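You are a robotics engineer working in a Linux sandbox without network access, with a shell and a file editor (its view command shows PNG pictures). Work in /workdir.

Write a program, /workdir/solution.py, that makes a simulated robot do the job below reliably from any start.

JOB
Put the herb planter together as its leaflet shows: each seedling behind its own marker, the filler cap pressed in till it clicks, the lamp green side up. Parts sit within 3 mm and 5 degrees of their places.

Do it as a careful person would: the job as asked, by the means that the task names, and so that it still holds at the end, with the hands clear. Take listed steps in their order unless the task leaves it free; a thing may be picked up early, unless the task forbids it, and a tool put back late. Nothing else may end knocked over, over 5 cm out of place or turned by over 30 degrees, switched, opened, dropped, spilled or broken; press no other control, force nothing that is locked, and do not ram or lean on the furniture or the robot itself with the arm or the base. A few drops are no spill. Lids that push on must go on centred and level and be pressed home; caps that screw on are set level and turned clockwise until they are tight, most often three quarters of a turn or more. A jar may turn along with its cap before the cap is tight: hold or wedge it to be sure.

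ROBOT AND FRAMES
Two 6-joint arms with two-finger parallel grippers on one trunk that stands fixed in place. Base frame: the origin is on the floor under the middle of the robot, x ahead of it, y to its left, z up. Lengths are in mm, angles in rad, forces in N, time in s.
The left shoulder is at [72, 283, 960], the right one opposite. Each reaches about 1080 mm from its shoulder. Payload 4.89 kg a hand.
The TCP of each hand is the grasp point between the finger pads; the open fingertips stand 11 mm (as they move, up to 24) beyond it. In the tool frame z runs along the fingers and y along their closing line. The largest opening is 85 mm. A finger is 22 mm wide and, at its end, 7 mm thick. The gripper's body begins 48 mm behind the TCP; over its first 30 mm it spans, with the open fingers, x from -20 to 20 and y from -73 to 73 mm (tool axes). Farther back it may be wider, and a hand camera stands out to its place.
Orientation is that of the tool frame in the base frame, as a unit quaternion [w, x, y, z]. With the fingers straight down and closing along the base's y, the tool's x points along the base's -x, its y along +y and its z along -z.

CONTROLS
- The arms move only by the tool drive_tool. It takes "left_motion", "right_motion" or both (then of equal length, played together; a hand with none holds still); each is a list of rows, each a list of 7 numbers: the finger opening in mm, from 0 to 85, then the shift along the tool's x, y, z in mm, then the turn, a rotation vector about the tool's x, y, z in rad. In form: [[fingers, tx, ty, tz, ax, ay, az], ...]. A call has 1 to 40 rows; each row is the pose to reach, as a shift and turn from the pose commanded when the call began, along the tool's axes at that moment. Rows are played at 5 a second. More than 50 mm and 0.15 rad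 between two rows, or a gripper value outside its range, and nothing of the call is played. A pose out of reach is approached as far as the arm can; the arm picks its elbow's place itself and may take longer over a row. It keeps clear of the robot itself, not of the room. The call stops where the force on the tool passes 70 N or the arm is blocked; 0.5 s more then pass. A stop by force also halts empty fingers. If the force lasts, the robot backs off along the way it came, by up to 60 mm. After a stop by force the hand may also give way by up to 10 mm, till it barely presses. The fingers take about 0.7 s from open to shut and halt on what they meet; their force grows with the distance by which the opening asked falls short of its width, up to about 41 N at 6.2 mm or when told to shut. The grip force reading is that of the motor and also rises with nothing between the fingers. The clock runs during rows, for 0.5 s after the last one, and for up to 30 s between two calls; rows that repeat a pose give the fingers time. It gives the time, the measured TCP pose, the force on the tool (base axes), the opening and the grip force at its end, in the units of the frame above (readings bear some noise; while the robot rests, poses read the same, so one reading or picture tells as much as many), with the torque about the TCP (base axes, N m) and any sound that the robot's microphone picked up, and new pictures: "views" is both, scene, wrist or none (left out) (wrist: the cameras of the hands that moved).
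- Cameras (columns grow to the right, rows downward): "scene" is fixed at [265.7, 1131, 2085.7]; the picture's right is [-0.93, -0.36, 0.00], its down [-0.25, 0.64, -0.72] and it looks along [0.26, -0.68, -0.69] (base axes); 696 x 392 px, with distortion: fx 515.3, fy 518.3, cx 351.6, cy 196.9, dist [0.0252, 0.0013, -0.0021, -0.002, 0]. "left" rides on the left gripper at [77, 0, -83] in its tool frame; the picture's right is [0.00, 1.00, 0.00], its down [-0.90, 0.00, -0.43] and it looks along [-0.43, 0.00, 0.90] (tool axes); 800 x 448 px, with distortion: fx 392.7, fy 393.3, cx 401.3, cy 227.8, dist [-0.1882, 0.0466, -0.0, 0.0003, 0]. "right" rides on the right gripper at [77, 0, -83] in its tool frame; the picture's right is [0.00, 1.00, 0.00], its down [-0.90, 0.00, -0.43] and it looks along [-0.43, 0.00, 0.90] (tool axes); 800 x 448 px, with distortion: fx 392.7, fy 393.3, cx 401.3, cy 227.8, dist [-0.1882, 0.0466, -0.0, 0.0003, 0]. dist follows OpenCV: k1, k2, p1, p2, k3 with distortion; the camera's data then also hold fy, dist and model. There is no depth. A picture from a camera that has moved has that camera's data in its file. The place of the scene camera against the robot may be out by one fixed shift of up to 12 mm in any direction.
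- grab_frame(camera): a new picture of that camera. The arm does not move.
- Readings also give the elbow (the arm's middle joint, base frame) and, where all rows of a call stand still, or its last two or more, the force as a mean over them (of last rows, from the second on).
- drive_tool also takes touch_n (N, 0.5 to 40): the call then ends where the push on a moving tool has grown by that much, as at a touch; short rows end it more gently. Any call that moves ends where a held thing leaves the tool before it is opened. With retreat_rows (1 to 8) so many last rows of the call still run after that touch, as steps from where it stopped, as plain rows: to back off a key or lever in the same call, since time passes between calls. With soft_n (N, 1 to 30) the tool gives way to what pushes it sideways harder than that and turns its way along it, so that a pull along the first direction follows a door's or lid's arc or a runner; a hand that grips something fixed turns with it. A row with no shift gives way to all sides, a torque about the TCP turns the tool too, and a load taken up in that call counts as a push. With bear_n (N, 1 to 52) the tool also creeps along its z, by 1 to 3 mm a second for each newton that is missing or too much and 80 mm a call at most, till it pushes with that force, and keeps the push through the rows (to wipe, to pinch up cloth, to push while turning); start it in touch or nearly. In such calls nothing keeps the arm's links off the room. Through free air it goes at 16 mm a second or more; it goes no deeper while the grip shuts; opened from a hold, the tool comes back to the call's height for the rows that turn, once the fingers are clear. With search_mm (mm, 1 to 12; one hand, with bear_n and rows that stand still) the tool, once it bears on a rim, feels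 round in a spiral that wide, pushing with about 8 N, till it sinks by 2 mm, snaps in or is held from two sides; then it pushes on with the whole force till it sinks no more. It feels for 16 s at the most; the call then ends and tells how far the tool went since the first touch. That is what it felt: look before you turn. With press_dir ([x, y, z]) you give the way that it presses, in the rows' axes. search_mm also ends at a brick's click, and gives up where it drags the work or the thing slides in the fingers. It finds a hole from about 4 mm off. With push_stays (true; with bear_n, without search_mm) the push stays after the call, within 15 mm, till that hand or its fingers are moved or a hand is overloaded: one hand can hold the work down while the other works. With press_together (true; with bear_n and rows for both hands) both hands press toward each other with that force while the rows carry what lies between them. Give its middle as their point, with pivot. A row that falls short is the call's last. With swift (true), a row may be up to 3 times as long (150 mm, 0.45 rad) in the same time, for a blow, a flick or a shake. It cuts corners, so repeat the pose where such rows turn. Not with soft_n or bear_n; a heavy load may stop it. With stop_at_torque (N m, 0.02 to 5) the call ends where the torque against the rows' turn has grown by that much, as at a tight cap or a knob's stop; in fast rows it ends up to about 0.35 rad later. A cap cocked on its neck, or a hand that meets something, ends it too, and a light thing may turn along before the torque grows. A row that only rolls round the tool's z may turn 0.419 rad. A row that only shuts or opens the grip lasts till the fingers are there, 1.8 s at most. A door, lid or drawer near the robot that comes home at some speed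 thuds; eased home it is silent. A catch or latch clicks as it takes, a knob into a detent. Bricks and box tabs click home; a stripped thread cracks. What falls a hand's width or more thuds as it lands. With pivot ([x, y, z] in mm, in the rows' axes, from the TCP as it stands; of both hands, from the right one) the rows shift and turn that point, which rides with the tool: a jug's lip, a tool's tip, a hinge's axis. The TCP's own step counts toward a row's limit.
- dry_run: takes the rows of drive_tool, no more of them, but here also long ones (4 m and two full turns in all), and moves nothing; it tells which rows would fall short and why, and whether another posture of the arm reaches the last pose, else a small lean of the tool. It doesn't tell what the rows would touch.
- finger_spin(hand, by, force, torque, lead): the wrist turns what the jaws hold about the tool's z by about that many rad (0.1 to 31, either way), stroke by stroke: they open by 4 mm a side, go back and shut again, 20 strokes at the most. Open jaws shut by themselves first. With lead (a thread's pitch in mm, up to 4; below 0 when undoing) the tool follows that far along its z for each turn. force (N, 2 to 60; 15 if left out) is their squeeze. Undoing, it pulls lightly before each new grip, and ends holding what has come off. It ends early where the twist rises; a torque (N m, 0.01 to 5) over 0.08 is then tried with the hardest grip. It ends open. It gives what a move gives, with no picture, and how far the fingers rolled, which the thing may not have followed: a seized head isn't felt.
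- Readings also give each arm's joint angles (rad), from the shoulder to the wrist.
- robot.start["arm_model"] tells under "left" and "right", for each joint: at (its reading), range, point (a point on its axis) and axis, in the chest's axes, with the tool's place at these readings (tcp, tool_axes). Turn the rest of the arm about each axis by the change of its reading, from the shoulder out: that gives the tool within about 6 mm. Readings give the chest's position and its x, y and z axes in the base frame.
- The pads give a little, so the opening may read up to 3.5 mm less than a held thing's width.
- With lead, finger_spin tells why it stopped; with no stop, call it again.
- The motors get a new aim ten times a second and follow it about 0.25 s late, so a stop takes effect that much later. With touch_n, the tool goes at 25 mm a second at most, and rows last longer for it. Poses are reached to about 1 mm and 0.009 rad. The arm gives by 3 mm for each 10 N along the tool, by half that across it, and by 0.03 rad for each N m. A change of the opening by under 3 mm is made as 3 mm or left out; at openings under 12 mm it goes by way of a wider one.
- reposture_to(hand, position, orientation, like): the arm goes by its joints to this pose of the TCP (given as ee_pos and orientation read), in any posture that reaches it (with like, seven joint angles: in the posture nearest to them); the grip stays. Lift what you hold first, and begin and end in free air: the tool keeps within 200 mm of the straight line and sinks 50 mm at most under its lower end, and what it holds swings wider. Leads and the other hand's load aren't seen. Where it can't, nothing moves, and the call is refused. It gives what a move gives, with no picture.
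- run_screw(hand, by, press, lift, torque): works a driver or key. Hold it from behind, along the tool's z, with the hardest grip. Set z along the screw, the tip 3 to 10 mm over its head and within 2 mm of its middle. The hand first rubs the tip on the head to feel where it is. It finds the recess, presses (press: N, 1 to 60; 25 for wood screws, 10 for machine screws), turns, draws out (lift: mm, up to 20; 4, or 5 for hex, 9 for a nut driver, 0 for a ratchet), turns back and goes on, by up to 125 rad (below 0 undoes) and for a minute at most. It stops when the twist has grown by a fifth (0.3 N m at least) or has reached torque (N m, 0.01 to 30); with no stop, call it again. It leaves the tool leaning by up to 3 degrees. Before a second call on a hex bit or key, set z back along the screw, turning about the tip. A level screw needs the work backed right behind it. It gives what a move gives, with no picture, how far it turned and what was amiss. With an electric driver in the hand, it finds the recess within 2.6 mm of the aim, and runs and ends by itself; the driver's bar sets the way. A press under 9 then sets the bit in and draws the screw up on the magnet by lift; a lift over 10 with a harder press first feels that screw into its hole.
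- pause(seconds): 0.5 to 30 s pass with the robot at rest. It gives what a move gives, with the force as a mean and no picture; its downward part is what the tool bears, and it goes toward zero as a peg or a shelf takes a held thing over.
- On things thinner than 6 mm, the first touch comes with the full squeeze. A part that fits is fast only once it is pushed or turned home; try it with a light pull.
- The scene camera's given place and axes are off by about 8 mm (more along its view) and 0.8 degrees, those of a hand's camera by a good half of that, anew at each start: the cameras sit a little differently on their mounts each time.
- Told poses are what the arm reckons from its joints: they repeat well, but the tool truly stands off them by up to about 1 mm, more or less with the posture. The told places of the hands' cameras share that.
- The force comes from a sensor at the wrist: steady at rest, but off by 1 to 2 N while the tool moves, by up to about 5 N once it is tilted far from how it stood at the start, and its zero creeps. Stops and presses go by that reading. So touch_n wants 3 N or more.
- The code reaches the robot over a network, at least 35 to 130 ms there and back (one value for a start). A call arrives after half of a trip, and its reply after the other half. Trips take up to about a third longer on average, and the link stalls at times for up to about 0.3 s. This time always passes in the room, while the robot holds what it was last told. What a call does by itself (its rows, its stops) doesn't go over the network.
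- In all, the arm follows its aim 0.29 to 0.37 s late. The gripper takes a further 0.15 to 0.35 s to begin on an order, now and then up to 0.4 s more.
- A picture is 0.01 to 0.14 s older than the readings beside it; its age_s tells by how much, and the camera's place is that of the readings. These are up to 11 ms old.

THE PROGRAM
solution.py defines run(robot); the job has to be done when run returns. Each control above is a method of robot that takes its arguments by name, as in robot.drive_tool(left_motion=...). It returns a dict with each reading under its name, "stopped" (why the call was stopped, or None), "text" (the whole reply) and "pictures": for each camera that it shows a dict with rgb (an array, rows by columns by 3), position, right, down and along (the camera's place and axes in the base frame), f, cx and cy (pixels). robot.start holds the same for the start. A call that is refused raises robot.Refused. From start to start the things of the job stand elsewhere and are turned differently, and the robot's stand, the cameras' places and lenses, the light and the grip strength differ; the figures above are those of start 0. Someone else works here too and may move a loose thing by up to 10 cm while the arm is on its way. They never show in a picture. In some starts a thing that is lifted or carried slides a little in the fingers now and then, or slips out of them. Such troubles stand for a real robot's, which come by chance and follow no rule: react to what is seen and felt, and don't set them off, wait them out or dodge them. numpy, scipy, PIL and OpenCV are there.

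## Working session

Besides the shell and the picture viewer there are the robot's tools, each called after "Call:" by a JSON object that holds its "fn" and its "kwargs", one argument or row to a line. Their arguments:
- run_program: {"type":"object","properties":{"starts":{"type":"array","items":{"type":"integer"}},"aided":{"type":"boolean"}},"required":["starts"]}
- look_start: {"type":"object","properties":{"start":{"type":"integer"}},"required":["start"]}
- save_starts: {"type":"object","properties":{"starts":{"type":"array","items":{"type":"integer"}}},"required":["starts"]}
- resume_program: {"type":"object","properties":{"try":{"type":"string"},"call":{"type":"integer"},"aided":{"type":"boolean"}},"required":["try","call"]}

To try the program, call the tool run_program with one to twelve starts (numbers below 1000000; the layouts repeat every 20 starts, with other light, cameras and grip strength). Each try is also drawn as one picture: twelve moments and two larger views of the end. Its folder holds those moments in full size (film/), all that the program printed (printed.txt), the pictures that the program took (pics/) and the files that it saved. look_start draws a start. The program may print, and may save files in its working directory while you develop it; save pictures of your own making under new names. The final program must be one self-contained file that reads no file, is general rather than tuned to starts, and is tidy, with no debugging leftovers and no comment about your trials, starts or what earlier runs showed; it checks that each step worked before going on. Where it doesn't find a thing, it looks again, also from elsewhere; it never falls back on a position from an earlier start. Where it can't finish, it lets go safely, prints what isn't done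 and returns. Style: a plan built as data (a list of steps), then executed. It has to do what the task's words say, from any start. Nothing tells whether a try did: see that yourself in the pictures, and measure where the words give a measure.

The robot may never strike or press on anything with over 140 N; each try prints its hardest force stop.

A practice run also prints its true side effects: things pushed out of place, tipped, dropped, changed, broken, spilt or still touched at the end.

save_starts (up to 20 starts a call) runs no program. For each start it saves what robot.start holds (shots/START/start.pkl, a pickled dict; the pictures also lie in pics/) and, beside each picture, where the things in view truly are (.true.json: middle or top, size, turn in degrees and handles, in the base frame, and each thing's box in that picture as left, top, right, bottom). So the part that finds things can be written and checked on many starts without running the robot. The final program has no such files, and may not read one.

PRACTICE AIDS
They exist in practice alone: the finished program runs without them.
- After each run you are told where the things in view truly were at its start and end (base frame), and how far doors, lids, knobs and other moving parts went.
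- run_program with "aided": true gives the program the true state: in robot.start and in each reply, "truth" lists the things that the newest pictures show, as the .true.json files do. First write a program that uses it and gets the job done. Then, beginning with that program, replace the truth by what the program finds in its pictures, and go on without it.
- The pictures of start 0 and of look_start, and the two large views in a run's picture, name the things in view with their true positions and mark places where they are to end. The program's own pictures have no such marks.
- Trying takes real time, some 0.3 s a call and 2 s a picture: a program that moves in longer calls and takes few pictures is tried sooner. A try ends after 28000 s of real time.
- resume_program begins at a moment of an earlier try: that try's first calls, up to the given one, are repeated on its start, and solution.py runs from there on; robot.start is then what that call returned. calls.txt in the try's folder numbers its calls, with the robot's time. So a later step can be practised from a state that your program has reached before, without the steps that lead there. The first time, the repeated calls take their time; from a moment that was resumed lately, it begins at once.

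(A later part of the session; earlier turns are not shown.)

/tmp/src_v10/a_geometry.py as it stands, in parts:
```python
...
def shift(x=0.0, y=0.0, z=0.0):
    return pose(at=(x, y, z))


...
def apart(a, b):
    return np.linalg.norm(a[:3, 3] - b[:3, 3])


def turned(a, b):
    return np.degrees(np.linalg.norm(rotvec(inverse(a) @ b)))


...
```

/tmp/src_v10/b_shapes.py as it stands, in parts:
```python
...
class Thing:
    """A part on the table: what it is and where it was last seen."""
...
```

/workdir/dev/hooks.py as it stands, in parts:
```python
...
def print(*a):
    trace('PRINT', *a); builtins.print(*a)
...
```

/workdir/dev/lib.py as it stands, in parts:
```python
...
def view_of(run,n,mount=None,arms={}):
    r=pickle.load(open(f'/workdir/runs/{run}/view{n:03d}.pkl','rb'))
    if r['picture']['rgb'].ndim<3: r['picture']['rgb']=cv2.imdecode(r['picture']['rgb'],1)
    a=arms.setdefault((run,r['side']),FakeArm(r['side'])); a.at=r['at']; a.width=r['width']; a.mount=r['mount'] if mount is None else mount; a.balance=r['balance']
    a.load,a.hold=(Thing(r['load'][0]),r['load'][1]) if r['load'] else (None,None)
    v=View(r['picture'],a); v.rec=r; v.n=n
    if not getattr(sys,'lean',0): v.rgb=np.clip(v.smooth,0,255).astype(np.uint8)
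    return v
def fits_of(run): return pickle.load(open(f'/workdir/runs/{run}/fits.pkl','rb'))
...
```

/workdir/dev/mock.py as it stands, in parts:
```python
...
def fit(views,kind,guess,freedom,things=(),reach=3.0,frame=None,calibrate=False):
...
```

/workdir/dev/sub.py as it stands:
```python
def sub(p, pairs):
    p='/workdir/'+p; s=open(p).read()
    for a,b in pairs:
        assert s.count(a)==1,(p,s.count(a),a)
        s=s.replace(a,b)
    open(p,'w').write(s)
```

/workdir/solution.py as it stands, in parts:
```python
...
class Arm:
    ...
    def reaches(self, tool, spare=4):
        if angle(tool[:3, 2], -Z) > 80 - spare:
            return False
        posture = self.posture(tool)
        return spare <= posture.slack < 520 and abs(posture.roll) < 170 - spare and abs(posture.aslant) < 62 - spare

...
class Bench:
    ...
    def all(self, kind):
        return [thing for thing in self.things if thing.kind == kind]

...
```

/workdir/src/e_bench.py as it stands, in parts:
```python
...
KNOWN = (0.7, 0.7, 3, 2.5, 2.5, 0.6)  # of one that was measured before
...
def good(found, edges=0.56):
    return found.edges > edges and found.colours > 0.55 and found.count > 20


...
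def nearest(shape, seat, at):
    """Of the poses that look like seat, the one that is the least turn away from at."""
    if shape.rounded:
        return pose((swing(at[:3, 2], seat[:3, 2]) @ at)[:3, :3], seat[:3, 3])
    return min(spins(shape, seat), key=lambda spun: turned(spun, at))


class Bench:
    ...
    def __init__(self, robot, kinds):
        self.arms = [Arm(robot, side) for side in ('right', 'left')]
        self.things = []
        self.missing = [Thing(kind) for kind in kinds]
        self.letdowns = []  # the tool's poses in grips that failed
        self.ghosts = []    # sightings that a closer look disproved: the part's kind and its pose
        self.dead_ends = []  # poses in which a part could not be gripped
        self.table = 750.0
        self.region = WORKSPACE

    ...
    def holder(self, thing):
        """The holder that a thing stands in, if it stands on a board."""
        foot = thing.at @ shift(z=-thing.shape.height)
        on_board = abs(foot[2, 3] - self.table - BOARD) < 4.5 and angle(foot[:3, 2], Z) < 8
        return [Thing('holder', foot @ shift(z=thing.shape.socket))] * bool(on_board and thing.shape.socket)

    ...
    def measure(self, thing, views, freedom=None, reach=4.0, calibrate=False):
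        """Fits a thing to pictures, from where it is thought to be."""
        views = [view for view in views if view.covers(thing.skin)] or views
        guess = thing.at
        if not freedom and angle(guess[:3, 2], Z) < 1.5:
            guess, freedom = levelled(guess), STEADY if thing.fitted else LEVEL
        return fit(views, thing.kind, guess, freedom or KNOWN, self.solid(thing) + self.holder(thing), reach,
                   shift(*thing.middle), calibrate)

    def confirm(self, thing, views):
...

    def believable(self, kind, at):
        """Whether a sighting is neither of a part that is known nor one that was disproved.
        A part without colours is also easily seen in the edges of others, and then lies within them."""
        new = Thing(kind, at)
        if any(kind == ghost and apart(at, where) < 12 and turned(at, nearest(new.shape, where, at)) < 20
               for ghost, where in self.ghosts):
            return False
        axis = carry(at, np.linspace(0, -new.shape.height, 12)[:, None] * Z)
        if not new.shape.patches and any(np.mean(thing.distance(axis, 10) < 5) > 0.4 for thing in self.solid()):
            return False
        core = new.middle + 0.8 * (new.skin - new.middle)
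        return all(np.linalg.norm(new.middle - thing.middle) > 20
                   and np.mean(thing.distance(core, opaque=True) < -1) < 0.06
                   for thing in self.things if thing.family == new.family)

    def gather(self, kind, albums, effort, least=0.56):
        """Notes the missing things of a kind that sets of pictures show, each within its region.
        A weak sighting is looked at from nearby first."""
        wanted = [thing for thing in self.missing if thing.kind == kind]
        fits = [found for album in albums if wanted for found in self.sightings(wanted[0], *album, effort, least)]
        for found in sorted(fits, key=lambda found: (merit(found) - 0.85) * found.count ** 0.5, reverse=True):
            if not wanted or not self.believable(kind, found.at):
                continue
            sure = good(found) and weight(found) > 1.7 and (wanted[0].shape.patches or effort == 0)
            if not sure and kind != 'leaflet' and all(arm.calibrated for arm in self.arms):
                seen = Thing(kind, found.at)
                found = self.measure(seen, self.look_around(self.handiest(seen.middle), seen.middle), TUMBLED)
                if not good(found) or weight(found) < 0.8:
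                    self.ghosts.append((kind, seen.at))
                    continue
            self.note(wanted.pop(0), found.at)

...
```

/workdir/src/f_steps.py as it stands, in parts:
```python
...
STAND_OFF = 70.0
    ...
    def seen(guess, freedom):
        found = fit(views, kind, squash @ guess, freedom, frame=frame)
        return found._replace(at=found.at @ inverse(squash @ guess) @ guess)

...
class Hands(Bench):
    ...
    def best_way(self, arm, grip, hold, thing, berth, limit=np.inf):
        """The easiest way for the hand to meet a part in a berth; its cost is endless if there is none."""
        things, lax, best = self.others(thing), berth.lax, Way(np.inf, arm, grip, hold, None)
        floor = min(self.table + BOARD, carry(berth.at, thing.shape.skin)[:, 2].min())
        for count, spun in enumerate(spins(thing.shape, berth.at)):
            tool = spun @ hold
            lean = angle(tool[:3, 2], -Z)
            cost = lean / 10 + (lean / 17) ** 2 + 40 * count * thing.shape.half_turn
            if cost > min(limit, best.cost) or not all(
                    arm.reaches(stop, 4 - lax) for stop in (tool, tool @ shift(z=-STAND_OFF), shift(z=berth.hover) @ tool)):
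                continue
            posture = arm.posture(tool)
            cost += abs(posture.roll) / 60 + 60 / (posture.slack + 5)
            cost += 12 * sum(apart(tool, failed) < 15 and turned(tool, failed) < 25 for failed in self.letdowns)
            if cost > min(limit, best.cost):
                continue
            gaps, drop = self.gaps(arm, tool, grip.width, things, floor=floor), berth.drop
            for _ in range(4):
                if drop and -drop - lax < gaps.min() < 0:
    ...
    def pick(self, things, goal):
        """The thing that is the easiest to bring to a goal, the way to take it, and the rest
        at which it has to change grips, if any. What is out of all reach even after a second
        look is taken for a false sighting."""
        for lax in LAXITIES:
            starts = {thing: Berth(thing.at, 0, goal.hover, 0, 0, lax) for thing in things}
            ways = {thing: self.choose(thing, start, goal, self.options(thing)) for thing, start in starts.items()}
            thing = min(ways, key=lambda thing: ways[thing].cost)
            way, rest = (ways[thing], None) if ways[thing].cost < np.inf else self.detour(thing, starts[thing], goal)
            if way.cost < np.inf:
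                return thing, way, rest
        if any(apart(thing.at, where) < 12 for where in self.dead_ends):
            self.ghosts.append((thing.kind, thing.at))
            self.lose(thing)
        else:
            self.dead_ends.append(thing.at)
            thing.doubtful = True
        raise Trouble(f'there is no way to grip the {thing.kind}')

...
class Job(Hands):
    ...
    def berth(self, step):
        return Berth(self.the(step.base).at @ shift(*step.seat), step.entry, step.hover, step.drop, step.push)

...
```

```bash
cd /workdir; sed -n 28,74p runs/055_start516/trace.txt | cut -c1-190; sed -n 364,424p runs/055_start516/trace.txt | grep "mint marker\|HUNT" | cut -c1-190; sed -n 195,221p runs/055_start516/trace.txt | cut -c1-190; ls -l --time-style=full-iso runs/055_start5*/trace.txt
```

```text
  25.9   82   fit#36 cup [6, 7, 8, 10, 11] [749.98 329.82 813.5 ] d [ 0.98 -0.18  0.08] [ 0.01 -0.23  0.  ] e0.67 c0.85 n419 
  26.9   82   fit#41 sage seedling [6, 7, 8, 9, 10, 11] [675.32 254.81 825.83] d [-1.68 -0.19 -0.59] [0.04 0.35 0.  ] e0.63 c0.97 n375 
  27.6   82   fit#42 dill seedling [6, 7, 8, 9, 10, 11] [750.67 254.82 825.54] d [ 1.67 -0.18 -0.88] [0.62 0.55 0.  ] e0.69 c0.95 n351 
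  28.5   82   fit#44 mint seedling [6, 7, 8, 9, 10, 11] [825.07 254.71 825.7 ] d [ 1.07 -0.29 -0.72] [0.06 0.12 0.  ] e0.68 c0.78 n341 
  29.2   82   fit#46 sage marker [6, 7, 8, 10] [675.34 409.98 810.71] d [-1.66 -1.02  0.29] [-0.23 -0.13 -0.75] e0.80 c0.99 n194 
  29.9   82   fit#47 dill marker [6, 7, 8, 10] [750.8  409.95 810.29] d [-1.2  -1.05 -0.13] [-0.01  0.64 -0.29] e0.80 c0.82 n250 
  30.8   82   fit#50 mint marker [6, 7, 8, 10] [823.12 409.51 810.23] d [-0.88 -1.49 -0.19] [ 0.13 -0.55 -5.95] e0.56 c0.87 n244 
  31.0  110 view 12 left [ 766.2  507.8 1001.9] call 17
  31.1  116 view 13 left [799.6 405.2 998.4] call 18
  31.2  122 view 14 left [ 803.8  298.5 1001.8] call 19
  31.4  122   fit#51 mint marker [12, 13, 14] [822.96 409.87 809.58] d [-0.16  0.36 -0.65] [-0.3  -2.07  1.23] e0.56 c0.85 n179 
  31.7  122   fit#52 cap [0, 1, 2, 4, 5] [ 905.44 -366.06  777.56] d [ 0.44 -0.81  0.15] [ 0.   -0.13  0.  ] e0.77 c0.76 n186 
  32.7  122   fit#53 post [0, 1, 2, 3, 4, 5] [ 735.52 -369.4   957.16] d [-1.48 -1.16 -0.26] [-0.04 -0.02  0.  ] e0.74 c0.70 n471 
  32.9  122   fit#54 post [0, 1, 2, 3, 4, 5] [ 665.05 -369.85  957.52] d [ 0.05 -1.6   0.11] [ 0.22 -0.14  0.  ] e0.75 c0.70 n408 
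  36.0  122   fit#69 lamp [0, 1, 2, 3, 4, 5] [ 790.67 -316.27  786.29] d [-2.33 -1.02 -0.13] [0.1  0.03 0.06] e0.94 c0.85 n1228 
  36.4  122   fit#71 lamp [0, 1, 2, 3, 4, 5] [ 824.06 -316.23  786.28] d [-3.94  6.01 -0.13] [0.06 0.01 8.85] e0.69 c0.71 n1236 
  37.6  122   fit#75 mint marker [6, 7, 8, 10] [823.14 409.54 810.24] d [-0.86 -1.46 -0.18] [ 0.09 -0.52 -2.86] e0.56 c0.87 n244 
  44.8  122   searched cup 2 0
  52.5  122   fit#85 cup [6, 7, 8, 10, 11] [675.05 329.86 813.63] d [-0.45 -1.64  0.22] [0.2  0.09 0.  ] e0.68 c0.93 n429 
  52.8  122   fit#87 cup [6, 7, 8, 10, 11] [750.   329.75 813.45] d [-2.   -1.75  0.04] [ 0.16 -0.26  0.  ] e0.71 c0.87 n407 
  53.1  122   searched cup 2 2
  53.1  122   searched mint marker 2 0
  55.9  122   fit#93 mint marker [6, 7, 8, 10] [822.84 410.57 809.11] d [-1.16  2.57  0.69] [-2.12 -9.35 -2.37] e0.69 c0.99 n246 
  56.0  122   fit#94 mint marker [6, 7, 8, 10] [822.91 410.5  809.06] d [-1.09  2.5   0.64] [-1.89 -9.25 -2.13] e0.69 c0.99 n246 
  56.6  122   searched mint marker 2 2
  56.7  158 view 15 right [ 668.4 -509.1 1003.6] call 21
  56.8  160 view 16 right [ 668.4 -290.3 1004.2] call 22
  56.9  163 view 17 right [ 668.1  -69.6 1004.1] call 23
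  57.0  168 view 18 right [ 830.  -149.3 1003.4] call 24
  57.1  171 view 19 right [ 830.2 -369.2 1003.7] call 25
  57.2  174 view 20 right [ 830.  -589.2 1003.8] call 26
  57.4  182 view 21 left [ 668.5  510.  1004.2] call 28
  57.5  185 view 22 left [ 667.9  289.5 1004.2] call 29
  57.6  188 view 23 left [ 667.9   69.3 1003.3] call 30
  57.7  193 view 24 left [ 830.1  148.8 1003.4] call 31
  57.8  196 view 25 left [ 830.4  369.6 1004.3] call 32
  57.9  199 view 26 left [ 830.4  588.5 1003.7] call 33
  60.7  199   fit#101 cup [21, 22, 23, 25, 26] [750.33 329.76 813.24] d [ 1.33 -0.24 -0.18] [-0.19 -0.01  0.  ] e0.79 c0.93 n288 
  60.8  199   fit#102 cup [21, 24, 25, 26] [1019.5   383.4   805.34] d [ 0.5  -0.6  -0.07] [ 0.16 -0.18  0.  ] e0.85 c0.63 n280 
  60.9  199   fit#103 cup [21, 22, 23, 26] [675.5  329.81 813.28] d [-1.5  -0.19 -0.14] [-0.11  0.45  0.  ] e0.72 c0.93 n292 
  61.8  199   fit#105 mint marker [21, 22, 23, 25, 26] [825.72 410.01 810.47] d [ 1.72 -0.99  0.05] [ 0.07  0.74 -0.41] e0.89 c0.83 n219 
  62.6  199   fit#106 mint marker [21, 22, 23, 25, 26] [825.72 410.01 810.47] d [ 1.72 -0.99  0.05] [0.07 0.73 2.75] e0.87 c0.83 n219 
  62.8  199   searched mint marker 2 0
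  66.0  199   fit#108 mint marker [21, 22, 23, 25, 26] [822.52 411.2  809.56] d [-1.48  3.2   1.14] [-1.97 -7.08 -1.23] e0.73 c0.93 n219 
  66.1  199   fit#109 mint marker [21, 22, 23, 25, 26] [822.53 411.16 809.58] d [-1.47  3.16  1.16] [-1.87 -7.   -1.1 ] e0.74 c0.93 n221 
  66.5  199   searched mint marker 2 2
  66.6  199   searched mint marker 3 0
 135.8  861 STATE 272 mint marker
 138.7  861 DETOUR mint marker inf None
 143.3  861 DETOUR mint marker 290.9489856407404 (array([677.44,  70.65, 751.92]), array([0.5 , 0.87, 0.  ]))
 143.3  861 FETCH mint marker [826.6  409.53 783.17] left cost 290.9 ((0, 0, -38), 90, 12, 0.3) tilt 135 slack 350 roll -9
 143.5  873   fit#526 mint marker [118] [830.23 409.31 783.46] d [ 3.63 -0.22  0.3 ] [ 0.77 -0.11 -0.27] e0.51 c0.97 n85 
 143.5  873 PRINT mint marker: the mint marker is not where it was
  97.9  459 PRINT net cup for the sage: the cup is not where it was
  97.9  461   call 121 left {} [1018.1, 382.8, 805.0] F [0.3, 0.4, -0.1] w 68.0 68.4 0.1 
  97.9  462 view 59 left [993.5 382.9 871.2] call 122
  97.9  462 HUNT cup [1019.5   383.4   805.34]
  98.1  468 view 60 left [ 943.7  488.4 1001.8] call 123
  98.2  474 view 61 left [ 880.9  385.2 1000.6] call 124
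  98.3  480 view 62 left [ 919.7  280.3 1003. ] call 125
  98.5  480   fit#254 cup [60, 61, 62] [1019.74  383.27  804.97] d [ 0.24 -0.13 -0.37] [-0.04  0.31  0.  ] e0.85 c0.76 n268 
  98.7  490 view 63 right [ 610.1 -460.4 1005.1] call 127
  98.8  492 view 64 right [ 609.7 -239.6 1005.7] call 128
  98.9  495 view 65 right [ 610.   -20.2 1004.9] call 129
  99.1  504 view 66 left [ 610.1  459.7 1004.9] call 131
  99.2  507 view 67 left [ 609.1  239.9 1005.8] call 132
  99.3  510 view 68 left [ 609.    20.6 1005.9] call 133
 100.9  510   searched mint marker 2 0
 102.9  510   fit#262 mint marker [66, 67, 68] [823.22 410.51 808.73] d [-0.78  2.51  0.31] [-1.65 -8.54 -2.26] e0.72 c0.96 n195 
 103.0  510   fit#263 mint marker [66, 67, 68] [823.45 410.51 808.55] d [-0.55  2.51  0.13] [-1.87 -8.47 -2.4 ] e0.71 c0.96 n195 
 103.4  510   searched mint marker 2 2
 103.5  510   searched mint marker 3 0
 113.1  510   fit#270 mint marker [66, 67, 68] [823.06 410.34 808.85] d [-0.94  2.34 -2.56] [-1.04 -8.55 -1.53] e0.73 c0.96 n187 
 113.2  510   fit#271 mint marker [66, 67, 68] [822.96 410.36 808.92] d [-1.04  2.36 -2.5 ] [-1.14 -8.75 -1.53] e0.73 c0.96 n187 
 113.2  510   fit#272 mint marker [66, 67, 68] [826.61 409.53 783.08] d [ 2.61  1.53 -0.34] [-2.34 -8.27 -2.99] e0.63 c0.99 n243 
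 113.3  510   fit#273 mint marker [66, 67, 68] [826.6  409.53 783.17] d [ 2.6   1.53 -0.25] [-2.3  -8.5  -2.75] e0.63 c0.99 n243 
 113.6  510   searched mint marker 3 4
 113.6  510 HUNTED cup [1019.74  383.27  804.97] [ 0. -0.  1.] []
 113.6  510 STATE 133 net cup for the sage
 114.8  510 FETCH cup [1019.74  383.27  804.97] left cost 15.4 ((0, 0, -5), 0, 56, 15) tilt 20 slack 35 roll -37
-rw-r--r-- 1 agent agent 48405 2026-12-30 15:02:50.733978417 +0000 runs/055_start501/trace.txt
-rw-r--r-- 1 agent agent 46638 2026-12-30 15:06:28.525987603 +0000 runs/055_start502/trace.txt
-rw-r--r-- 1 agent agent 48996 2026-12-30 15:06:08.002376022 +0000 runs/055_start503/trace.txt
-rw-r--r-- 1 agent agent 48523 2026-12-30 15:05:31.449985196 +0000 runs/055_start506/trace.txt
-rw-r--r-- 1 agent agent 48253 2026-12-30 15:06:55.079284364 +0000 runs/055_start507/trace.txt
-rw-r--r-- 1 agent agent 47890 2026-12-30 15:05:19.941984711 +0000 runs/055_start509/trace.txt
-rw-r--r-- 1 agent agent 47432 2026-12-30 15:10:08.473996880 +0000 runs/055_start513/trace.txt
-rw-r--r-- 1 agent agent 58705 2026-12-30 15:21:51.998026554 +0000 runs/055_start516/trace.txt
-rw-r--r-- 1 agent agent 47211 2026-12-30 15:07:43.975062297 +0000 runs/055_start519/trace.txt
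```

```bash
cd /workdir; cp -r src /tmp/src_v11; cat > /tmp/e.py <<'EOF'
from sub import sub
sub('src/e_bench.py',[
("""        self.ghosts = []    # sightings that a closer look disproved: the part's kind and its pose
""","""        self.ghosts = []  # disproved sightings: the part's kind, its pose and the share of edges met
"""),
("""        \"\"\"Fits a thing to pictures, from where it is thought to be.\"\"\"
""","""        \"\"\"Fits a thing to pictures, from where it is thought to be. One face of a thin marker is
        easily taken for the other, so a weak fit of one is tried a thickness to either side as well.\"\"\"
"""),
("""        return fit(views, thing.kind, guess, freedom or KNOWN, self.solid(thing) + self.holder(thing), reach,
                   shift(*thing.middle), calibrate)
""","""
        def fitted(start, within):
            return fit(views, thing.kind, start, freedom or KNOWN, self.solid(thing) + self.holder(thing), within,
                       shift(*thing.middle), calibrate)

        found = fitted(guess, reach)
        if thing.family == 'marker' and len(views) > 2 and found.edges < 0.75 and found.colours > 0.55:
            other = max((fitted(guess @ shift(y=side), 2.5) for side in (-3, 3)), key=merit)
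            if good(other, max(0.7, found.edges + 0.1)):
                return other
        return found
"""),
("""    def believable(self, kind, at):
        \"\"\"Whether a sighting is neither of a part that is known nor one that was disproved.
        A part without colours is also easily seen in the edges of others, and then lies within them.\"\"\"
        new = Thing(kind, at)
        if any(kind == ghost and apart(at, where) < 12 and turned(at, nearest(new.shape, where, at)) < 20
               for ghost, where in self.ghosts):
""","""    def believable(self, kind, found):
        \"\"\"Whether a sighting is neither of a part that is known nor as weak as one that was disproved there.
        A part without colours is also easily seen in the edges of others, and then lies within them.\"\"\"
        new, at = Thing(kind, found.at), found.at
        if any(kind == ghost and apart(at, where) < 12 and turned(at, nearest(new.shape, where, at)) < 20
               and found.edges < max(edges + 0.1, 0.76) for ghost, where, edges in self.ghosts):
"""),
("not self.believable(kind, found.at):","not self.believable(kind, found):"),
("""                seen = Thing(kind, found.at)
""","""                seen, edges = Thing(kind, found.at), found.edges
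"""),
("self.ghosts.append((kind, seen.at))","self.ghosts.append((kind, seen.at, edges))"),
])
sub('src/f_steps.py',[("self.ghosts.append((thing.kind, thing.at))","self.ghosts.append((thing.kind, thing.at, 0.7))")])
EOF
PYTHONPATH=dev python3 /tmp/e.py
cat > dev/t30.py <<'EOF'
from lib import *
run='055_start516'; F=fits_of(run)
class B(Bench):
    def __init__(s,things): s.t=things; s.table=750.
    def solid(s,*a): return [t for t in s.t if t.kind!='holder']
for k in (50,51,75,93,105,262,272,527,539):
    f=F[k]; vs=[view_of(run,n,f['mount']) for n in f['views']]
    g=B([Thing(*t) for t in f['things']]).measure(Thing(f['kind'],f['guess']),vs,f['freedom'],f['reach'])
    print(k,f['at'][:3,3].round(1),'->',g.at[:3,3].round(1),g.at[:3,2].round(2),'e%.2f c%.2f n%d'%(g.edges,g.colours,g.count))
EOF
(cd dev; OMP_NUM_THREADS=1 timeout 100 python t30.py) & (N=4 timeout 110 dev/mocks.sh "1 slip=marker"); wait
cat src/*.py > /tmp/final.py; python -m pyflakes /tmp/final.py 2>&1 | head; awk 'length>122{print FILENAME": "FNR": "length}' src/*.py; head -22 src/a_geometry.py; grep -n -i "open(\|pickle\|truth\|trial\|start [0-9]\|debug" /tmp/final.py
```

```text
50 [823.1 409.5 810.2] -> [823.1 409.5 810.2] [-0.01 -0.    1.  ] e0.56 c0.81 n244
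51 [823.  409.9 809.6] -> [826.2 409.9 809.4] [-0.05 -0.02  1.  ] e0.74 c0.92 n172
75 [823.1 409.5 810.2] -> [823.1 409.5 810.2] [-0.01 -0.    1.  ] e0.56 c0.81 n244
93 [822.8 410.6 809.1] -> [822.8 410.6 809.1] [-0.16  0.04  0.99] e0.69 c0.99 n246
105 [825.7 410.  810.5] -> [825.7 410.  810.5] [ 0.01 -0.    1.  ] e0.89 c0.83 n219
262 [823.2 410.5 808.7] -> [823.2 410.5 808.7] [-0.15  0.03  0.99] e0.72 c0.96 n195
272 [826.6 409.5 783.1] -> [826.6 409.5 783.1] [ 0.14 -0.04 -0.99] e0.63 c0.99 n243
527 [827.2 410.  784.5] -> [827.2 410.  784.5] [ 0.18 -0.   -0.98] e0.57 c0.41 n235
539 [826.6 410.5 798.1] -> [826.6 410.5 798.1] [-0.06  0.01  1.  ] e0.54 c0.71 n238
      1 MOCK put sage marker [706.47 440.03 751.5 ] [0.1 1.  0. ]
      1 sage marker: the left arm was stopped: the held thing left the tool
      1 sage marker: the sage marker has left the left hand
      1 == ['1', 'slip=marker'] ok [] robot 783 s cpu 46 s calls 336 views 135
python3.13: No module named pyflakes
src/f_steps.py: 153: 124
"""Puts the herb planter together as its leaflet shows.

Parts are found by fitting edge models to the hand cameras' pictures, grips and
routes are chosen against a model of the hand and the table top, and each step
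of PLAN is looked at before the next one begins. Lengths are in mm, forces in N,
angles in degrees unless a name says otherwise; poses are 4 x 4 matrices.
"""
from collections import Counter, namedtuple
from copy import copy
from functools import lru_cache
from itertools import product

import cv2
import numpy as np
from scipy.spatial.transform import Rotation

# ---------------------------------------------------------------- geometry

X, Y, Z = np.eye(3)


class Trouble(Exception):
```

```bash
cd /workdir; cat > /tmp/e.py <<'EOF'
from sub import sub
sub('src/f_steps.py',[
("""            if cost > min(limit, best.cost) or not all(
                    arm.reaches(stop, 4 - lax) for stop in (tool, tool @ shift(z=-STAND_OFF), shift(z=berth.hover) @ tool)):
""","""            stops = tool, tool @ shift(z=-STAND_OFF), shift(z=berth.hover) @ tool
            if cost > min(limit, best.cost) or not all(arm.reaches(stop, 4 - lax) for stop in stops):
""")])
EOF
PYTHONPATH=dev python3 /tmp/e.py; N=3 timeout 100 dev/mocks.sh 16 4; cat src/*.py > solution.py; cp solution.py /tmp/final_v12.py; python -c "import solution; print(len(solution.PLAN))"; rm -rf __pycache__; grep -c "dev hooks" solution.py
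```

```text
      1 == ['16'] ok [] robot 660 s cpu 37 s calls 299 views 120
      1 == ['4'] ok [] robot 719 s cpu 90 s calls 316 views 127
18
0
```

Call:
{"fn": "run_program", "kwargs": {
  "starts": [600,604,605,608,610,611,614,616,617]
}}

```text
start 600: the program ran to its end; ended at 1068 s after 391 calls; force stops 0; side effects: none; picture: runs/056_start600/film.png
truly, at the start (base frame, mm): planter trough middle [790.0, 0.0, 787.0], turned -90.0 degrees; water-level float middle [820.0, -420.0, 811.0], turned -90.0 degrees; planter deck middle [790.0, -255.0, 772.0], turned 0.0 degrees; net cup middle [675.0, 280.0, 785.0], turned -90.0 degrees; sage seedling middle [675.0, 205.0, 814.0], turned -90.0 degrees; sage marker middle [675.0, 360.0, 785.0], turned -90.0 degrees; net cup middle [750.0, 280.0, 785.0], turned -90.0 degrees; dill seedling middle [750.0, 205.0, 812.0], turned -90.0 degrees; dill marker middle [750.0, 360.0, 785.0], turned -90.0 degrees; net cup middle [940.0, 277.0, 773.0], turned 71.0 degrees; mint seedling middle [825.0, 205.0, 810.0], turned -90.0 degrees; mint marker middle [825.0, 360.0, 785.0], turned -90.0 degrees; lamp post middle [665.0, -420.0, 857.0], turned -90.0 degrees; lamp post middle [735.0, -420.0, 857.0], turned -90.0 degrees; grow lamp middle [790.0, -367.0, 778.0], turned 0.0 degrees; filler cap middle [905.0, -417.0, 767.0], turned 0.0 degrees
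truly, at the end (base frame, mm): planter trough middle [790.0, 0.0, 787.0], turned -90.0 degrees; water-level float middle [758.0, 120.0, 809.0], turned -26.0 degrees; planter deck middle [790.0, 0.0, 827.0], turned -90.0 degrees; net cup middle [801.0, -71.0, 817.0], turned -74.0 degrees; sage seedling middle [801.0, 72.0, 850.0], turned -105.0 degrees; sage marker middle [750.0, 72.0, 836.0], turned -90.0 degrees; net cup middle [802.0, 0.0, 817.0], turned -90.0 degrees; dill seedling middle [802.0, 0.0, 848.0], turned -135.0 degrees; dill marker middle [749.0, -1.0, 836.0], turned -90.0 degrees; net cup middle [801.0, 71.0, 817.0], turned 22.0 degrees; mint seedling middle [801.0, -72.0, 846.0], turned -45.0 degrees; mint marker middle [750.0, -72.0, 836.0], turned -89.0 degrees; lamp post middle [802.0, -131.0, 889.0], turned -55.0 degrees; grow lamp middle [801.0, 0.0, 978.0], turned -90.0 degrees; filler cap middle [759.0, -121.0, 838.0], turned 138.0 degrees
net cup for the dill: the cup has slid in the fingers
sage marker: the sage marker has slid in the fingers
dill marker: the left arm was stopped in row 3 (left hand): the held thing left the tool; the commanded pose is now the measured one
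dill marker: the dill marker has left the left hand
The planter is done.

start 604: the program ran to its end; ended at 1005 s after 369 calls; force stops 0; side effects: none; picture: runs/056_start604/film.png
truly, at the start (base frame, mm): planter trough middle [790.0, -50.0, 787.0], turned -90.0 degrees; water-level float middle [834.0, -470.0, 811.0], turned -90.0 degrees; planter deck middle [803.0, -305.0, 772.0], turned 0.0 degrees; net cup middle [675.0, 230.0, 785.0], turned -90.0 degrees; sage seedling middle [675.0, 155.0, 814.0], turned -90.0 degrees; sage marker middle [675.0, 310.0, 785.0], turned -90.0 degrees; net cup middle [750.0, 230.0, 785.0], turned -90.0 degrees; dill seedling middle [750.0, 155.0, 812.0], turned -90.0 degrees; dill marker middle [750.0, 310.0, 785.0], turned -90.0 degrees; net cup middle [907.0, 280.0, 773.0], turned 158.0 degrees; mint seedling middle [825.0, 155.0, 810.0], turned -90.0 degrees; mint marker middle [825.0, 310.0, 785.0], turned -90.0 degrees; lamp post middle [679.0, -470.0, 857.0], turned -90.0 degrees; lamp post middle [749.0, -470.0, 857.0], turned -90.0 degrees; grow lamp middle [804.0, -417.0, 778.0], turned 0.0 degrees; filler cap middle [919.0, -466.0, 767.0], turned 0.0 degrees
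truly, at the end (base frame, mm): planter trough middle [790.0, -50.0, 787.0], turned -90.0 degrees; water-level float middle [758.0, 71.0, 809.0], turned -15.0 degrees; planter deck middle [790.0, -50.0, 827.0], turned -90.0 degrees; net cup middle [802.0, -122.0, 817.0], turned -123.0 degrees; sage seedling middle [801.0, 22.0, 850.0], turned -90.0 degrees; sage marker middle [750.0, 21.0, 836.0], turned -90.0 degrees; net cup middle [802.0, -50.0, 817.0], turned -90.0 degrees; dill seedling middle [801.0, -48.0, 848.0], turned -175.0 degrees; dill marker middle [750.0, -51.0, 836.0], turned -90.0 degrees; net cup middle [801.0, 21.0, 817.0], turned -162.0 degrees; mint seedling middle [802.0, -121.0, 846.0], turned -106.0 degrees; mint marker middle [750.0, -122.0, 836.0], turned -89.0 degrees; lamp post middle [802.0, 81.0, 889.0], turned -47.0 degrees; lamp post middle [802.0, -181.0, 889.0], turned -60.0 degrees; grow lamp middle [802.0, -50.0, 978.0], turned -90.0 degrees; filler cap middle [760.0, -172.0, 838.0], turned 136.0 degrees
dill seedling: the left arm was stopped in row 4 (left hand): the held thing left the tool; the commanded pose is now the measured one
dill seedling: the dill seedling has left the left hand
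dill seedling: the dill seedling has slid in the fingers
The planter is done.

start 605: the program ran to its end; ended at 1092 s after 382 calls; force stops 0; side effects: none; picture: runs/056_start605/film.png
truly, at the start (base frame, mm): planter trough middle [790.0, 150.0, 787.0], turned -90.0 degrees; water-level float middle [820.0, -270.0, 811.0], turned -90.0 degrees; planter deck middle [790.0, -105.0, 772.0], turned 0.0 degrees; net cup middle [673.0, 433.0, 785.0], turned -89.0 degrees; sage seedling middle [674.0, 358.0, 814.0], turned -89.0 degrees; sage marker middle [671.0, 513.0, 785.0], turned -89.0 degrees; net cup middle [748.0, 435.0, 785.0], turned -89.0 degrees; dill seedling middle [749.0, 360.0, 812.0], turned -89.0 degrees; dill marker middle [746.0, 515.0, 785.0], turned -89.0 degrees; net cup middle [963.0, 281.0, 777.0], turned 129.0 degrees; mint seedling middle [824.0, 361.0, 810.0], turned -89.0 degrees; mint marker middle [821.0, 516.0, 785.0], turned -89.0 degrees; lamp post middle [665.0, -270.0, 857.0], turned -90.0 degrees; lamp post middle [735.0, -270.0, 857.0], turned -90.0 degrees; grow lamp middle [790.0, -217.0, 778.0], turned 0.0 degrees; filler cap middle [905.0, -267.0, 767.0], turned 0.0 degrees
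truly, at the end (base frame, mm): planter trough middle [788.0, 150.0, 787.0], turned -89.0 degrees; water-level float middle [754.0, 270.0, 809.0], turned -120.0 degrees; planter deck middle [789.0, 150.0, 827.0], turned -89.0 degrees; net cup middle [801.0, 77.0, 817.0], turned -150.0 degrees; sage seedling middle [799.0, 222.0, 850.0], turned -88.0 degrees; sage marker middle [748.0, 221.0, 836.0], turned -89.0 degrees; net cup middle [801.0, 150.0, 817.0], turned 180.0 degrees; dill seedling middle [800.0, 150.0, 848.0], turned -133.0 degrees; dill marker middle [748.0, 149.0, 836.0], turned -89.0 degrees; net cup middle [800.0, 222.0, 817.0], turned 87.0 degrees; mint seedling middle [801.0, 78.0, 846.0], turned -133.0 degrees; mint marker middle [750.0, 77.0, 836.0], turned -90.0 degrees; lamp post middle [799.0, 282.0, 889.0], turned -42.0 degrees; lamp post middle [802.0, 20.0, 889.0], turned -75.0 degrees; grow lamp middle [799.0, 150.0, 978.0], turned -89.0 degrees; filler cap middle [759.0, 28.0, 838.0], turned -15.0 degrees
lamp, green side up: the lamp is not where it was
lamp, green side up: the left arm was stopped in row 3 (left hand): the held thing left the tool; the commanded pose is now the measured one
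lamp, green side up: the lamp has left the left hand
The planter is done.

start 608: the program ran to its end; ended at 1034 s after 367 calls; force stops 0; side effects: none; picture: runs/056_start608/film.png
truly, at the start (base frame, mm): planter trough middle [790.0, 50.0, 787.0], turned -90.0 degrees; water-level float middle [820.0, -370.0, 811.0], turned -90.0 degrees; planter deck middle [790.0, -205.0, 772.0], turned 0.0 degrees; net cup middle [675.0, 330.0, 785.0], turned -90.0 degrees; sage seedling middle [675.0, 255.0, 814.0], turned -90.0 degrees; sage marker middle [675.0, 410.0, 785.0], turned -90.0 degrees; net cup middle [750.0, 330.0, 785.0], turned -90.0 degrees; dill seedling middle [750.0, 255.0, 812.0], turned -90.0 degrees; dill marker middle [750.0, 410.0, 785.0], turned -90.0 degrees; net cup middle [926.0, 327.0, 773.0], turned 85.0 degrees; mint seedling middle [825.0, 255.0, 810.0], turned -90.0 degrees; mint marker middle [825.0, 410.0, 785.0], turned -90.0 degrees; lamp post middle [665.0, -370.0, 857.0], turned -90.0 degrees; lamp post middle [735.0, -370.0, 857.0], turned -90.0 degrees; grow lamp middle [790.0, -317.0, 778.0], turned 0.0 degrees; filler cap middle [905.0, -367.0, 767.0], turned 0.0 degrees
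truly, at the end (base frame, mm): planter trough middle [790.0, 50.0, 787.0], turned -90.0 degrees; water-level float middle [758.0, 170.0, 809.0], turned -6.0 degrees; planter deck middle [790.0, 49.0, 827.0], turned -90.0 degrees; net cup middle [801.0, -22.0, 817.0], turned -150.0 degrees; sage seedling middle [801.0, 122.0, 850.0], turned -105.0 degrees; sage marker middle [750.0, 122.0, 836.0], turned -90.0 degrees; net cup middle [802.0, 49.0, 817.0], turned -180.0 degrees; dill seedling middle [802.0, 50.0, 848.0], turned -135.0 degrees; dill marker middle [750.0, 49.0, 836.0], turned -90.0 degrees; net cup middle [801.0, 121.0, 817.0], turned 30.0 degrees; mint seedling middle [801.0, -22.0, 846.0], turned -135.0 degrees; mint marker middle [750.0, -23.0, 836.0], turned -89.0 degrees; lamp post middle [802.0, 181.0, 889.0], turned -34.0 degrees; lamp post middle [802.0, -81.0, 889.0], turned -77.0 degrees; grow lamp middle [801.0, 50.0, 978.0], turned -90.0 degrees; filler cap middle [759.0, -72.0, 838.0], turned 135.0 degrees
The planter is done.

start 610: the program ran to its end; ended at 988 s after 362 calls; force stops 0; side effects: none; picture: runs/056_start610/film.png
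truly, at the start (base frame, mm): planter trough middle [790.0, 0.0, 787.0], turned -90.0 degrees; water-level float middle [820.0, -420.0, 811.0], turned -90.0 degrees; planter deck middle [790.0, -255.0, 772.0], turned 0.0 degrees; net cup middle [675.0, 280.0, 785.0], turned -90.0 degrees; sage seedling middle [675.0, 205.0, 814.0], turned -90.0 degrees; sage marker middle [675.0, 360.0, 785.0], turned -90.0 degrees; net cup middle [750.0, 280.0, 785.0], turned -90.0 degrees; dill seedling middle [750.0, 205.0, 812.0], turned -90.0 degrees; dill marker middle [750.0, 360.0, 785.0], turned -90.0 degrees; net cup middle [801.0, 464.0, 777.0], turned -103.0 degrees; mint seedling middle [825.0, 205.0, 810.0], turned -90.0 degrees; mint marker middle [825.0, 360.0, 785.0], turned -90.0 degrees; lamp post middle [665.0, -420.0, 857.0], turned -90.0 degrees; lamp post middle [735.0, -420.0, 857.0], turned -90.0 degrees; grow lamp middle [790.0, -367.0, 778.0], turned 0.0 degrees; filler cap middle [905.0, -417.0, 767.0], turned 0.0 degrees
truly, at the end (base frame, mm): planter trough middle [790.0, 0.0, 787.0], turned -90.0 degrees; water-level float middle [758.0, 120.0, 809.0], turned -15.0 degrees; planter deck middle [790.0, -1.0, 827.0], turned -90.0 degrees; net cup middle [802.0, 0.0, 817.0], turned -90.0 degrees; sage seedling middle [801.0, 71.0, 850.0], turned -105.0 degrees; sage marker middle [750.0, 70.0, 836.0], turned -90.0 degrees; net cup middle [801.0, 71.0, 817.0], turned -90.0 degrees; dill seedling middle [802.0, 0.0, 848.0], turned -135.0 degrees; dill marker middle [749.0, -1.0, 836.0], turned -89.0 degrees; net cup middle [803.0, -73.0, 817.0], turned -147.0 degrees; mint seedling middle [802.0, -73.0, 846.0], turned -45.0 degrees; mint marker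 middle [750.0, -73.0, 836.0], turned -89.0 degrees; lamp post middle [802.0, 131.0, 889.0], turned -45.0 degrees; lamp post middle [802.0, -131.0, 889.0], turned -59.0 degrees; grow lamp middle [802.0, 1.0, 978.0], turned -90.0 degrees; filler cap middle [760.0, -122.0, 838.0], turned 136.0 degrees
mint seedling: the mint seedling does not sit right
The planter is done.

start 611: the program ran to its end; ended at 843 s after 339 calls; force stops 0; side effects: none; picture: runs/056_start611/film.png
truly, at the start (base frame, mm): planter trough middle [790.0, 0.0, 787.0], turned -90.0 degrees; water-level float middle [820.0, -420.0, 811.0], turned -90.0 degrees; planter deck middle [790.0, -255.0, 772.0], turned 0.0 degrees; net cup middle [675.0, 280.0, 785.0], turned -90.0 degrees; sage seedling middle [675.0, 205.0, 814.0], turned -90.0 degrees; sage marker middle [675.0, 360.0, 785.0], turned -90.0 degrees; net cup middle [750.0, 280.0, 785.0], turned -90.0 degrees; dill seedling middle [750.0, 205.0, 812.0], turned -90.0 degrees; dill marker middle [750.0, 360.0, 785.0], turned -90.0 degrees; net cup middle [963.0, 15.0, 777.0], turned 135.0 degrees; mint seedling middle [825.0, 205.0, 810.0], turned -90.0 degrees; mint marker middle [825.0, 360.0, 785.0], turned -90.0 degrees; lamp post middle [665.0, -420.0, 857.0], turned -90.0 degrees; lamp post middle [735.0, -420.0, 857.0], turned -90.0 degrees; grow lamp middle [790.0, -367.0, 778.0], turned 0.0 degrees; filler cap middle [905.0, -417.0, 767.0], turned 0.0 degrees
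truly, at the end (base frame, mm): planter trough middle [790.0, 0.0, 787.0], turned -90.0 degrees; water-level float middle [758.0, 120.0, 809.0], turned -15.0 degrees; planter deck middle [790.0, 0.0, 827.0], turned -90.0 degrees; net cup middle [802.0, -72.0, 817.0], turned -75.0 degrees; sage seedling middle [802.0, 72.0, 850.0], turned -91.0 degrees; sage marker middle [750.0, 71.0, 836.0], turned -90.0 degrees; net cup middle [802.0, -1.0, 817.0], turned -90.0 degrees; dill seedling middle [803.0, 0.0, 848.0], turned -135.0 degrees; dill marker middle [750.0, 0.0, 836.0], turned -90.0 degrees; net cup middle [804.0, 72.0, 817.0], turned 134.0 degrees; mint seedling middle [801.0, -73.0, 846.0], turned -45.0 degrees; mint marker middle [750.0, -73.0, 836.0], turned -90.0 degrees; lamp post middle [802.0, 131.0, 889.0], turned -45.0 degrees; lamp post middle [802.0, -131.0, 889.0], turned -60.0 degrees; grow lamp middle [803.0, -1.0, 978.0], turned -90.0 degrees; filler cap middle [759.0, -121.0, 838.0], turned 135.0 degrees
The planter is done.

start 614: the program ran to its end; ended at 1020 s after 368 calls; force stops 0; side effects: none; picture: runs/056_start614/film.png
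truly, at the start (base frame, mm): planter trough middle [790.0, 100.0, 787.0], turned -90.0 degrees; water-level float middle [820.0, -320.0, 811.0], turned -90.0 degrees; planter deck middle [790.0, -155.0, 772.0], turned 0.0 degrees; net cup middle [675.0, 380.0, 785.0], turned -90.0 degrees; sage seedling middle [675.0, 305.0, 814.0], turned -90.0 degrees; sage marker middle [675.0, 460.0, 785.0], turned -90.0 degrees; net cup middle [750.0, 380.0, 785.0], turned -90.0 degrees; dill seedling middle [750.0, 305.0, 812.0], turned -90.0 degrees; dill marker middle [750.0, 460.0, 785.0], turned -90.0 degrees; net cup middle [999.0, 474.0, 777.0], turned 74.0 degrees; mint seedling middle [825.0, 305.0, 810.0], turned -90.0 degrees; mint marker middle [825.0, 460.0, 785.0], turned -90.0 degrees; lamp post middle [665.0, -320.0, 857.0], turned -90.0 degrees; lamp post middle [735.0, -320.0, 857.0], turned -90.0 degrees; grow lamp middle [790.0, -267.0, 778.0], turned 0.0 degrees; filler cap middle [905.0, -317.0, 767.0], turned 0.0 degrees
truly, at the end (base frame, mm): planter trough middle [790.0, 100.0, 787.0], turned -90.0 degrees; water-level float middle [758.0, 219.0, 809.0], turned 0.0 degrees; planter deck middle [790.0, 100.0, 827.0], turned -90.0 degrees; net cup middle [803.0, 28.0, 817.0], turned -150.0 degrees; sage seedling middle [801.0, 171.0, 850.0], turned -105.0 degrees; sage marker middle [750.0, 172.0, 836.0], turned -90.0 degrees; net cup middle [802.0, 100.0, 817.0], turned 180.0 degrees; dill seedling middle [801.0, 100.0, 848.0], turned -135.0 degrees; dill marker middle [750.0, 99.0, 836.0], turned -90.0 degrees; net cup middle [802.0, 172.0, 817.0], turned 15.0 degrees; mint seedling middle [801.0, 29.0, 846.0], turned -135.0 degrees; mint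 marker middle [750.0, 27.0, 836.0], turned -90.0 degrees; lamp post middle [802.0, 231.0, 889.0], turned -40.0 degrees; lamp post middle [802.0, -31.0, 889.0], turned -76.0 degrees; grow lamp middle [801.0, 100.0, 978.0], turned -90.0 degrees; filler cap middle [759.0, -21.0, 838.0], turned -15.0 degrees
filler cap into its hole: the cap is not where it was
The planter is done.

start 616: the program ran to its end; ended at 1025 s after 382 calls; force stops 0; side effects: none; picture: runs/056_start616/film.png
truly, at the start (base frame, mm): planter trough middle [790.0, 50.0, 787.0], turned -90.0 degrees; water-level float middle [820.0, -370.0, 811.0], turned -90.0 degrees; planter deck middle [790.0, -205.0, 772.0], turned 0.0 degrees; net cup middle [675.0, 330.0, 785.0], turned -90.0 degrees; sage seedling middle [675.0, 255.0, 814.0], turned -90.0 degrees; sage marker middle [675.0, 410.0, 785.0], turned -90.0 degrees; net cup middle [750.0, 330.0, 785.0], turned -90.0 degrees; dill seedling middle [750.0, 255.0, 812.0], turned -90.0 degrees; dill marker middle [750.0, 410.0, 785.0], turned -90.0 degrees; net cup middle [1019.0, 383.0, 777.0], turned 116.0 degrees; mint seedling middle [825.0, 255.0, 810.0], turned -90.0 degrees; mint marker middle [825.0, 410.0, 785.0], turned -90.0 degrees; lamp post middle [665.0, -370.0, 857.0], turned -90.0 degrees; lamp post middle [735.0, -370.0, 857.0], turned -90.0 degrees; grow lamp middle [790.0, -317.0, 778.0], turned 0.0 degrees; filler cap middle [905.0, -367.0, 767.0], turned 0.0 degrees
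truly, at the end (base frame, mm): planter trough middle [790.0, 50.0, 787.0], turned -90.0 degrees; water-level float middle [758.0, 170.0, 809.0], turned -15.0 degrees; planter deck middle [791.0, 50.0, 827.0], turned -90.0 degrees; net cup middle [803.0, -23.0, 817.0], turned -149.0 degrees; sage seedling middle [802.0, 122.0, 850.0], turned -91.0 degrees; sage marker middle [750.0, 121.0, 836.0], turned -90.0 degrees; net cup middle [803.0, 50.0, 817.0], turned -180.0 degrees; dill seedling middle [803.0, 51.0, 848.0], turned -135.0 degrees; dill marker middle [750.0, 50.0, 836.0], turned -90.0 degrees; net cup middle [802.0, 123.0, 817.0], turned 41.0 degrees; mint seedling middle [802.0, -22.0, 846.0], turned -135.0 degrees; mint marker middle [751.0, -22.0, 836.0], turned -90.0 degrees; lamp post middle [802.0, 181.0, 889.0], turned -45.0 degrees; lamp post middle [802.0, -81.0, 889.0], turned -75.0 degrees; grow lamp middle [803.0, 49.0, 978.0], turned -90.0 degrees; filler cap middle [760.0, -71.0, 838.0], turned 135.0 degrees
net cup for the sage: the cup is not where it was
sage seedling: the sage seedling does not sit right
The planter is done.

start 617: the program ran to its end; ended at 900 s after 349 calls; force stops 0; side effects: none; picture: runs/056_start617/film.png
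truly, at the start (base frame, mm): planter trough middle [790.0, 100.0, 787.0], turned -90.0 degrees; water-level float middle [820.0, -320.0, 811.0], turned -90.0 degrees; planter deck middle [790.0, -155.0, 772.0], turned 0.0 degrees; net cup middle [675.0, 380.0, 785.0], turned -90.0 degrees; sage seedling middle [675.0, 305.0, 814.0], turned -90.0 degrees; sage marker middle [675.0, 460.0, 785.0], turned -90.0 degrees; net cup middle [750.0, 380.0, 785.0], turned -90.0 degrees; dill seedling middle [750.0, 305.0, 812.0], turned -90.0 degrees; dill marker middle [750.0, 460.0, 785.0], turned -90.0 degrees; net cup middle [870.0, 370.0, 785.0], turned 82.0 degrees; mint seedling middle [825.0, 305.0, 810.0], turned -90.0 degrees; mint marker middle [825.0, 460.0, 785.0], turned -90.0 degrees; lamp post middle [665.0, -320.0, 857.0], turned -90.0 degrees; lamp post middle [735.0, -320.0, 857.0], turned -90.0 degrees; grow lamp middle [790.0, -267.0, 778.0], turned 0.0 degrees; filler cap middle [905.0, -317.0, 767.0], turned 0.0 degrees
truly, at the end (base frame, mm): planter trough middle [790.0, 100.0, 787.0], turned -90.0 degrees; water-level float middle [758.0, 220.0, 809.0], turned -2.0 degrees; planter deck middle [790.0, 99.0, 827.0], turned -90.0 degrees; net cup middle [801.0, 99.0, 817.0], turned 180.0 degrees; sage seedling middle [801.0, 171.0, 850.0], turned -105.0 degrees; sage marker middle [749.0, 171.0, 836.0], turned -90.0 degrees; net cup middle [801.0, 172.0, 817.0], turned -180.0 degrees; dill seedling middle [801.0, 100.0, 848.0], turned -135.0 degrees; dill marker middle [750.0, 99.0, 836.0], turned -90.0 degrees; net cup middle [801.0, 27.0, 817.0], turned 54.0 degrees; mint seedling middle [802.0, 27.0, 846.0], turned -134.0 degrees; mint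 marker middle [750.0, 27.0, 836.0], turned -90.0 degrees; lamp post middle [802.0, 231.0, 889.0], turned -45.0 degrees; lamp post middle [802.0, -31.0, 889.0], turned -79.0 degrees; grow lamp middle [801.0, 100.0, 978.0], turned -90.0 degrees; filler cap middle [759.0, -22.0, 838.0], turned 136.0 degrees
The planter is done.
```

```bash
cd /workdir; cmp solution.py /tmp/final_v12.py && echo same; ls runs/056_start600 runs/056_start600/film; ls runs/056_start600/pics | tail -8; python -c "
from PIL import Image; print(Image.open('runs/056_start600/film.png').size)"
```

```text
same
runs/056_start600:
calls.txt
film
film.png
pics
printed.txt
solution.py

runs/056_start600/film:
00_0s.png
01_30s.png
02_64s.png
03_147s.png
04_187s.png
05_240s.png
06_326s.png
07_414s.png
08_520s.png
09_719s.png
10_889s.png
11_1068s.png
434_right.json
434_right.png
435_right.json
435_right.png
436_right.json
436_right.png
437_right.json
437_right.png
(1280, 1000)
```

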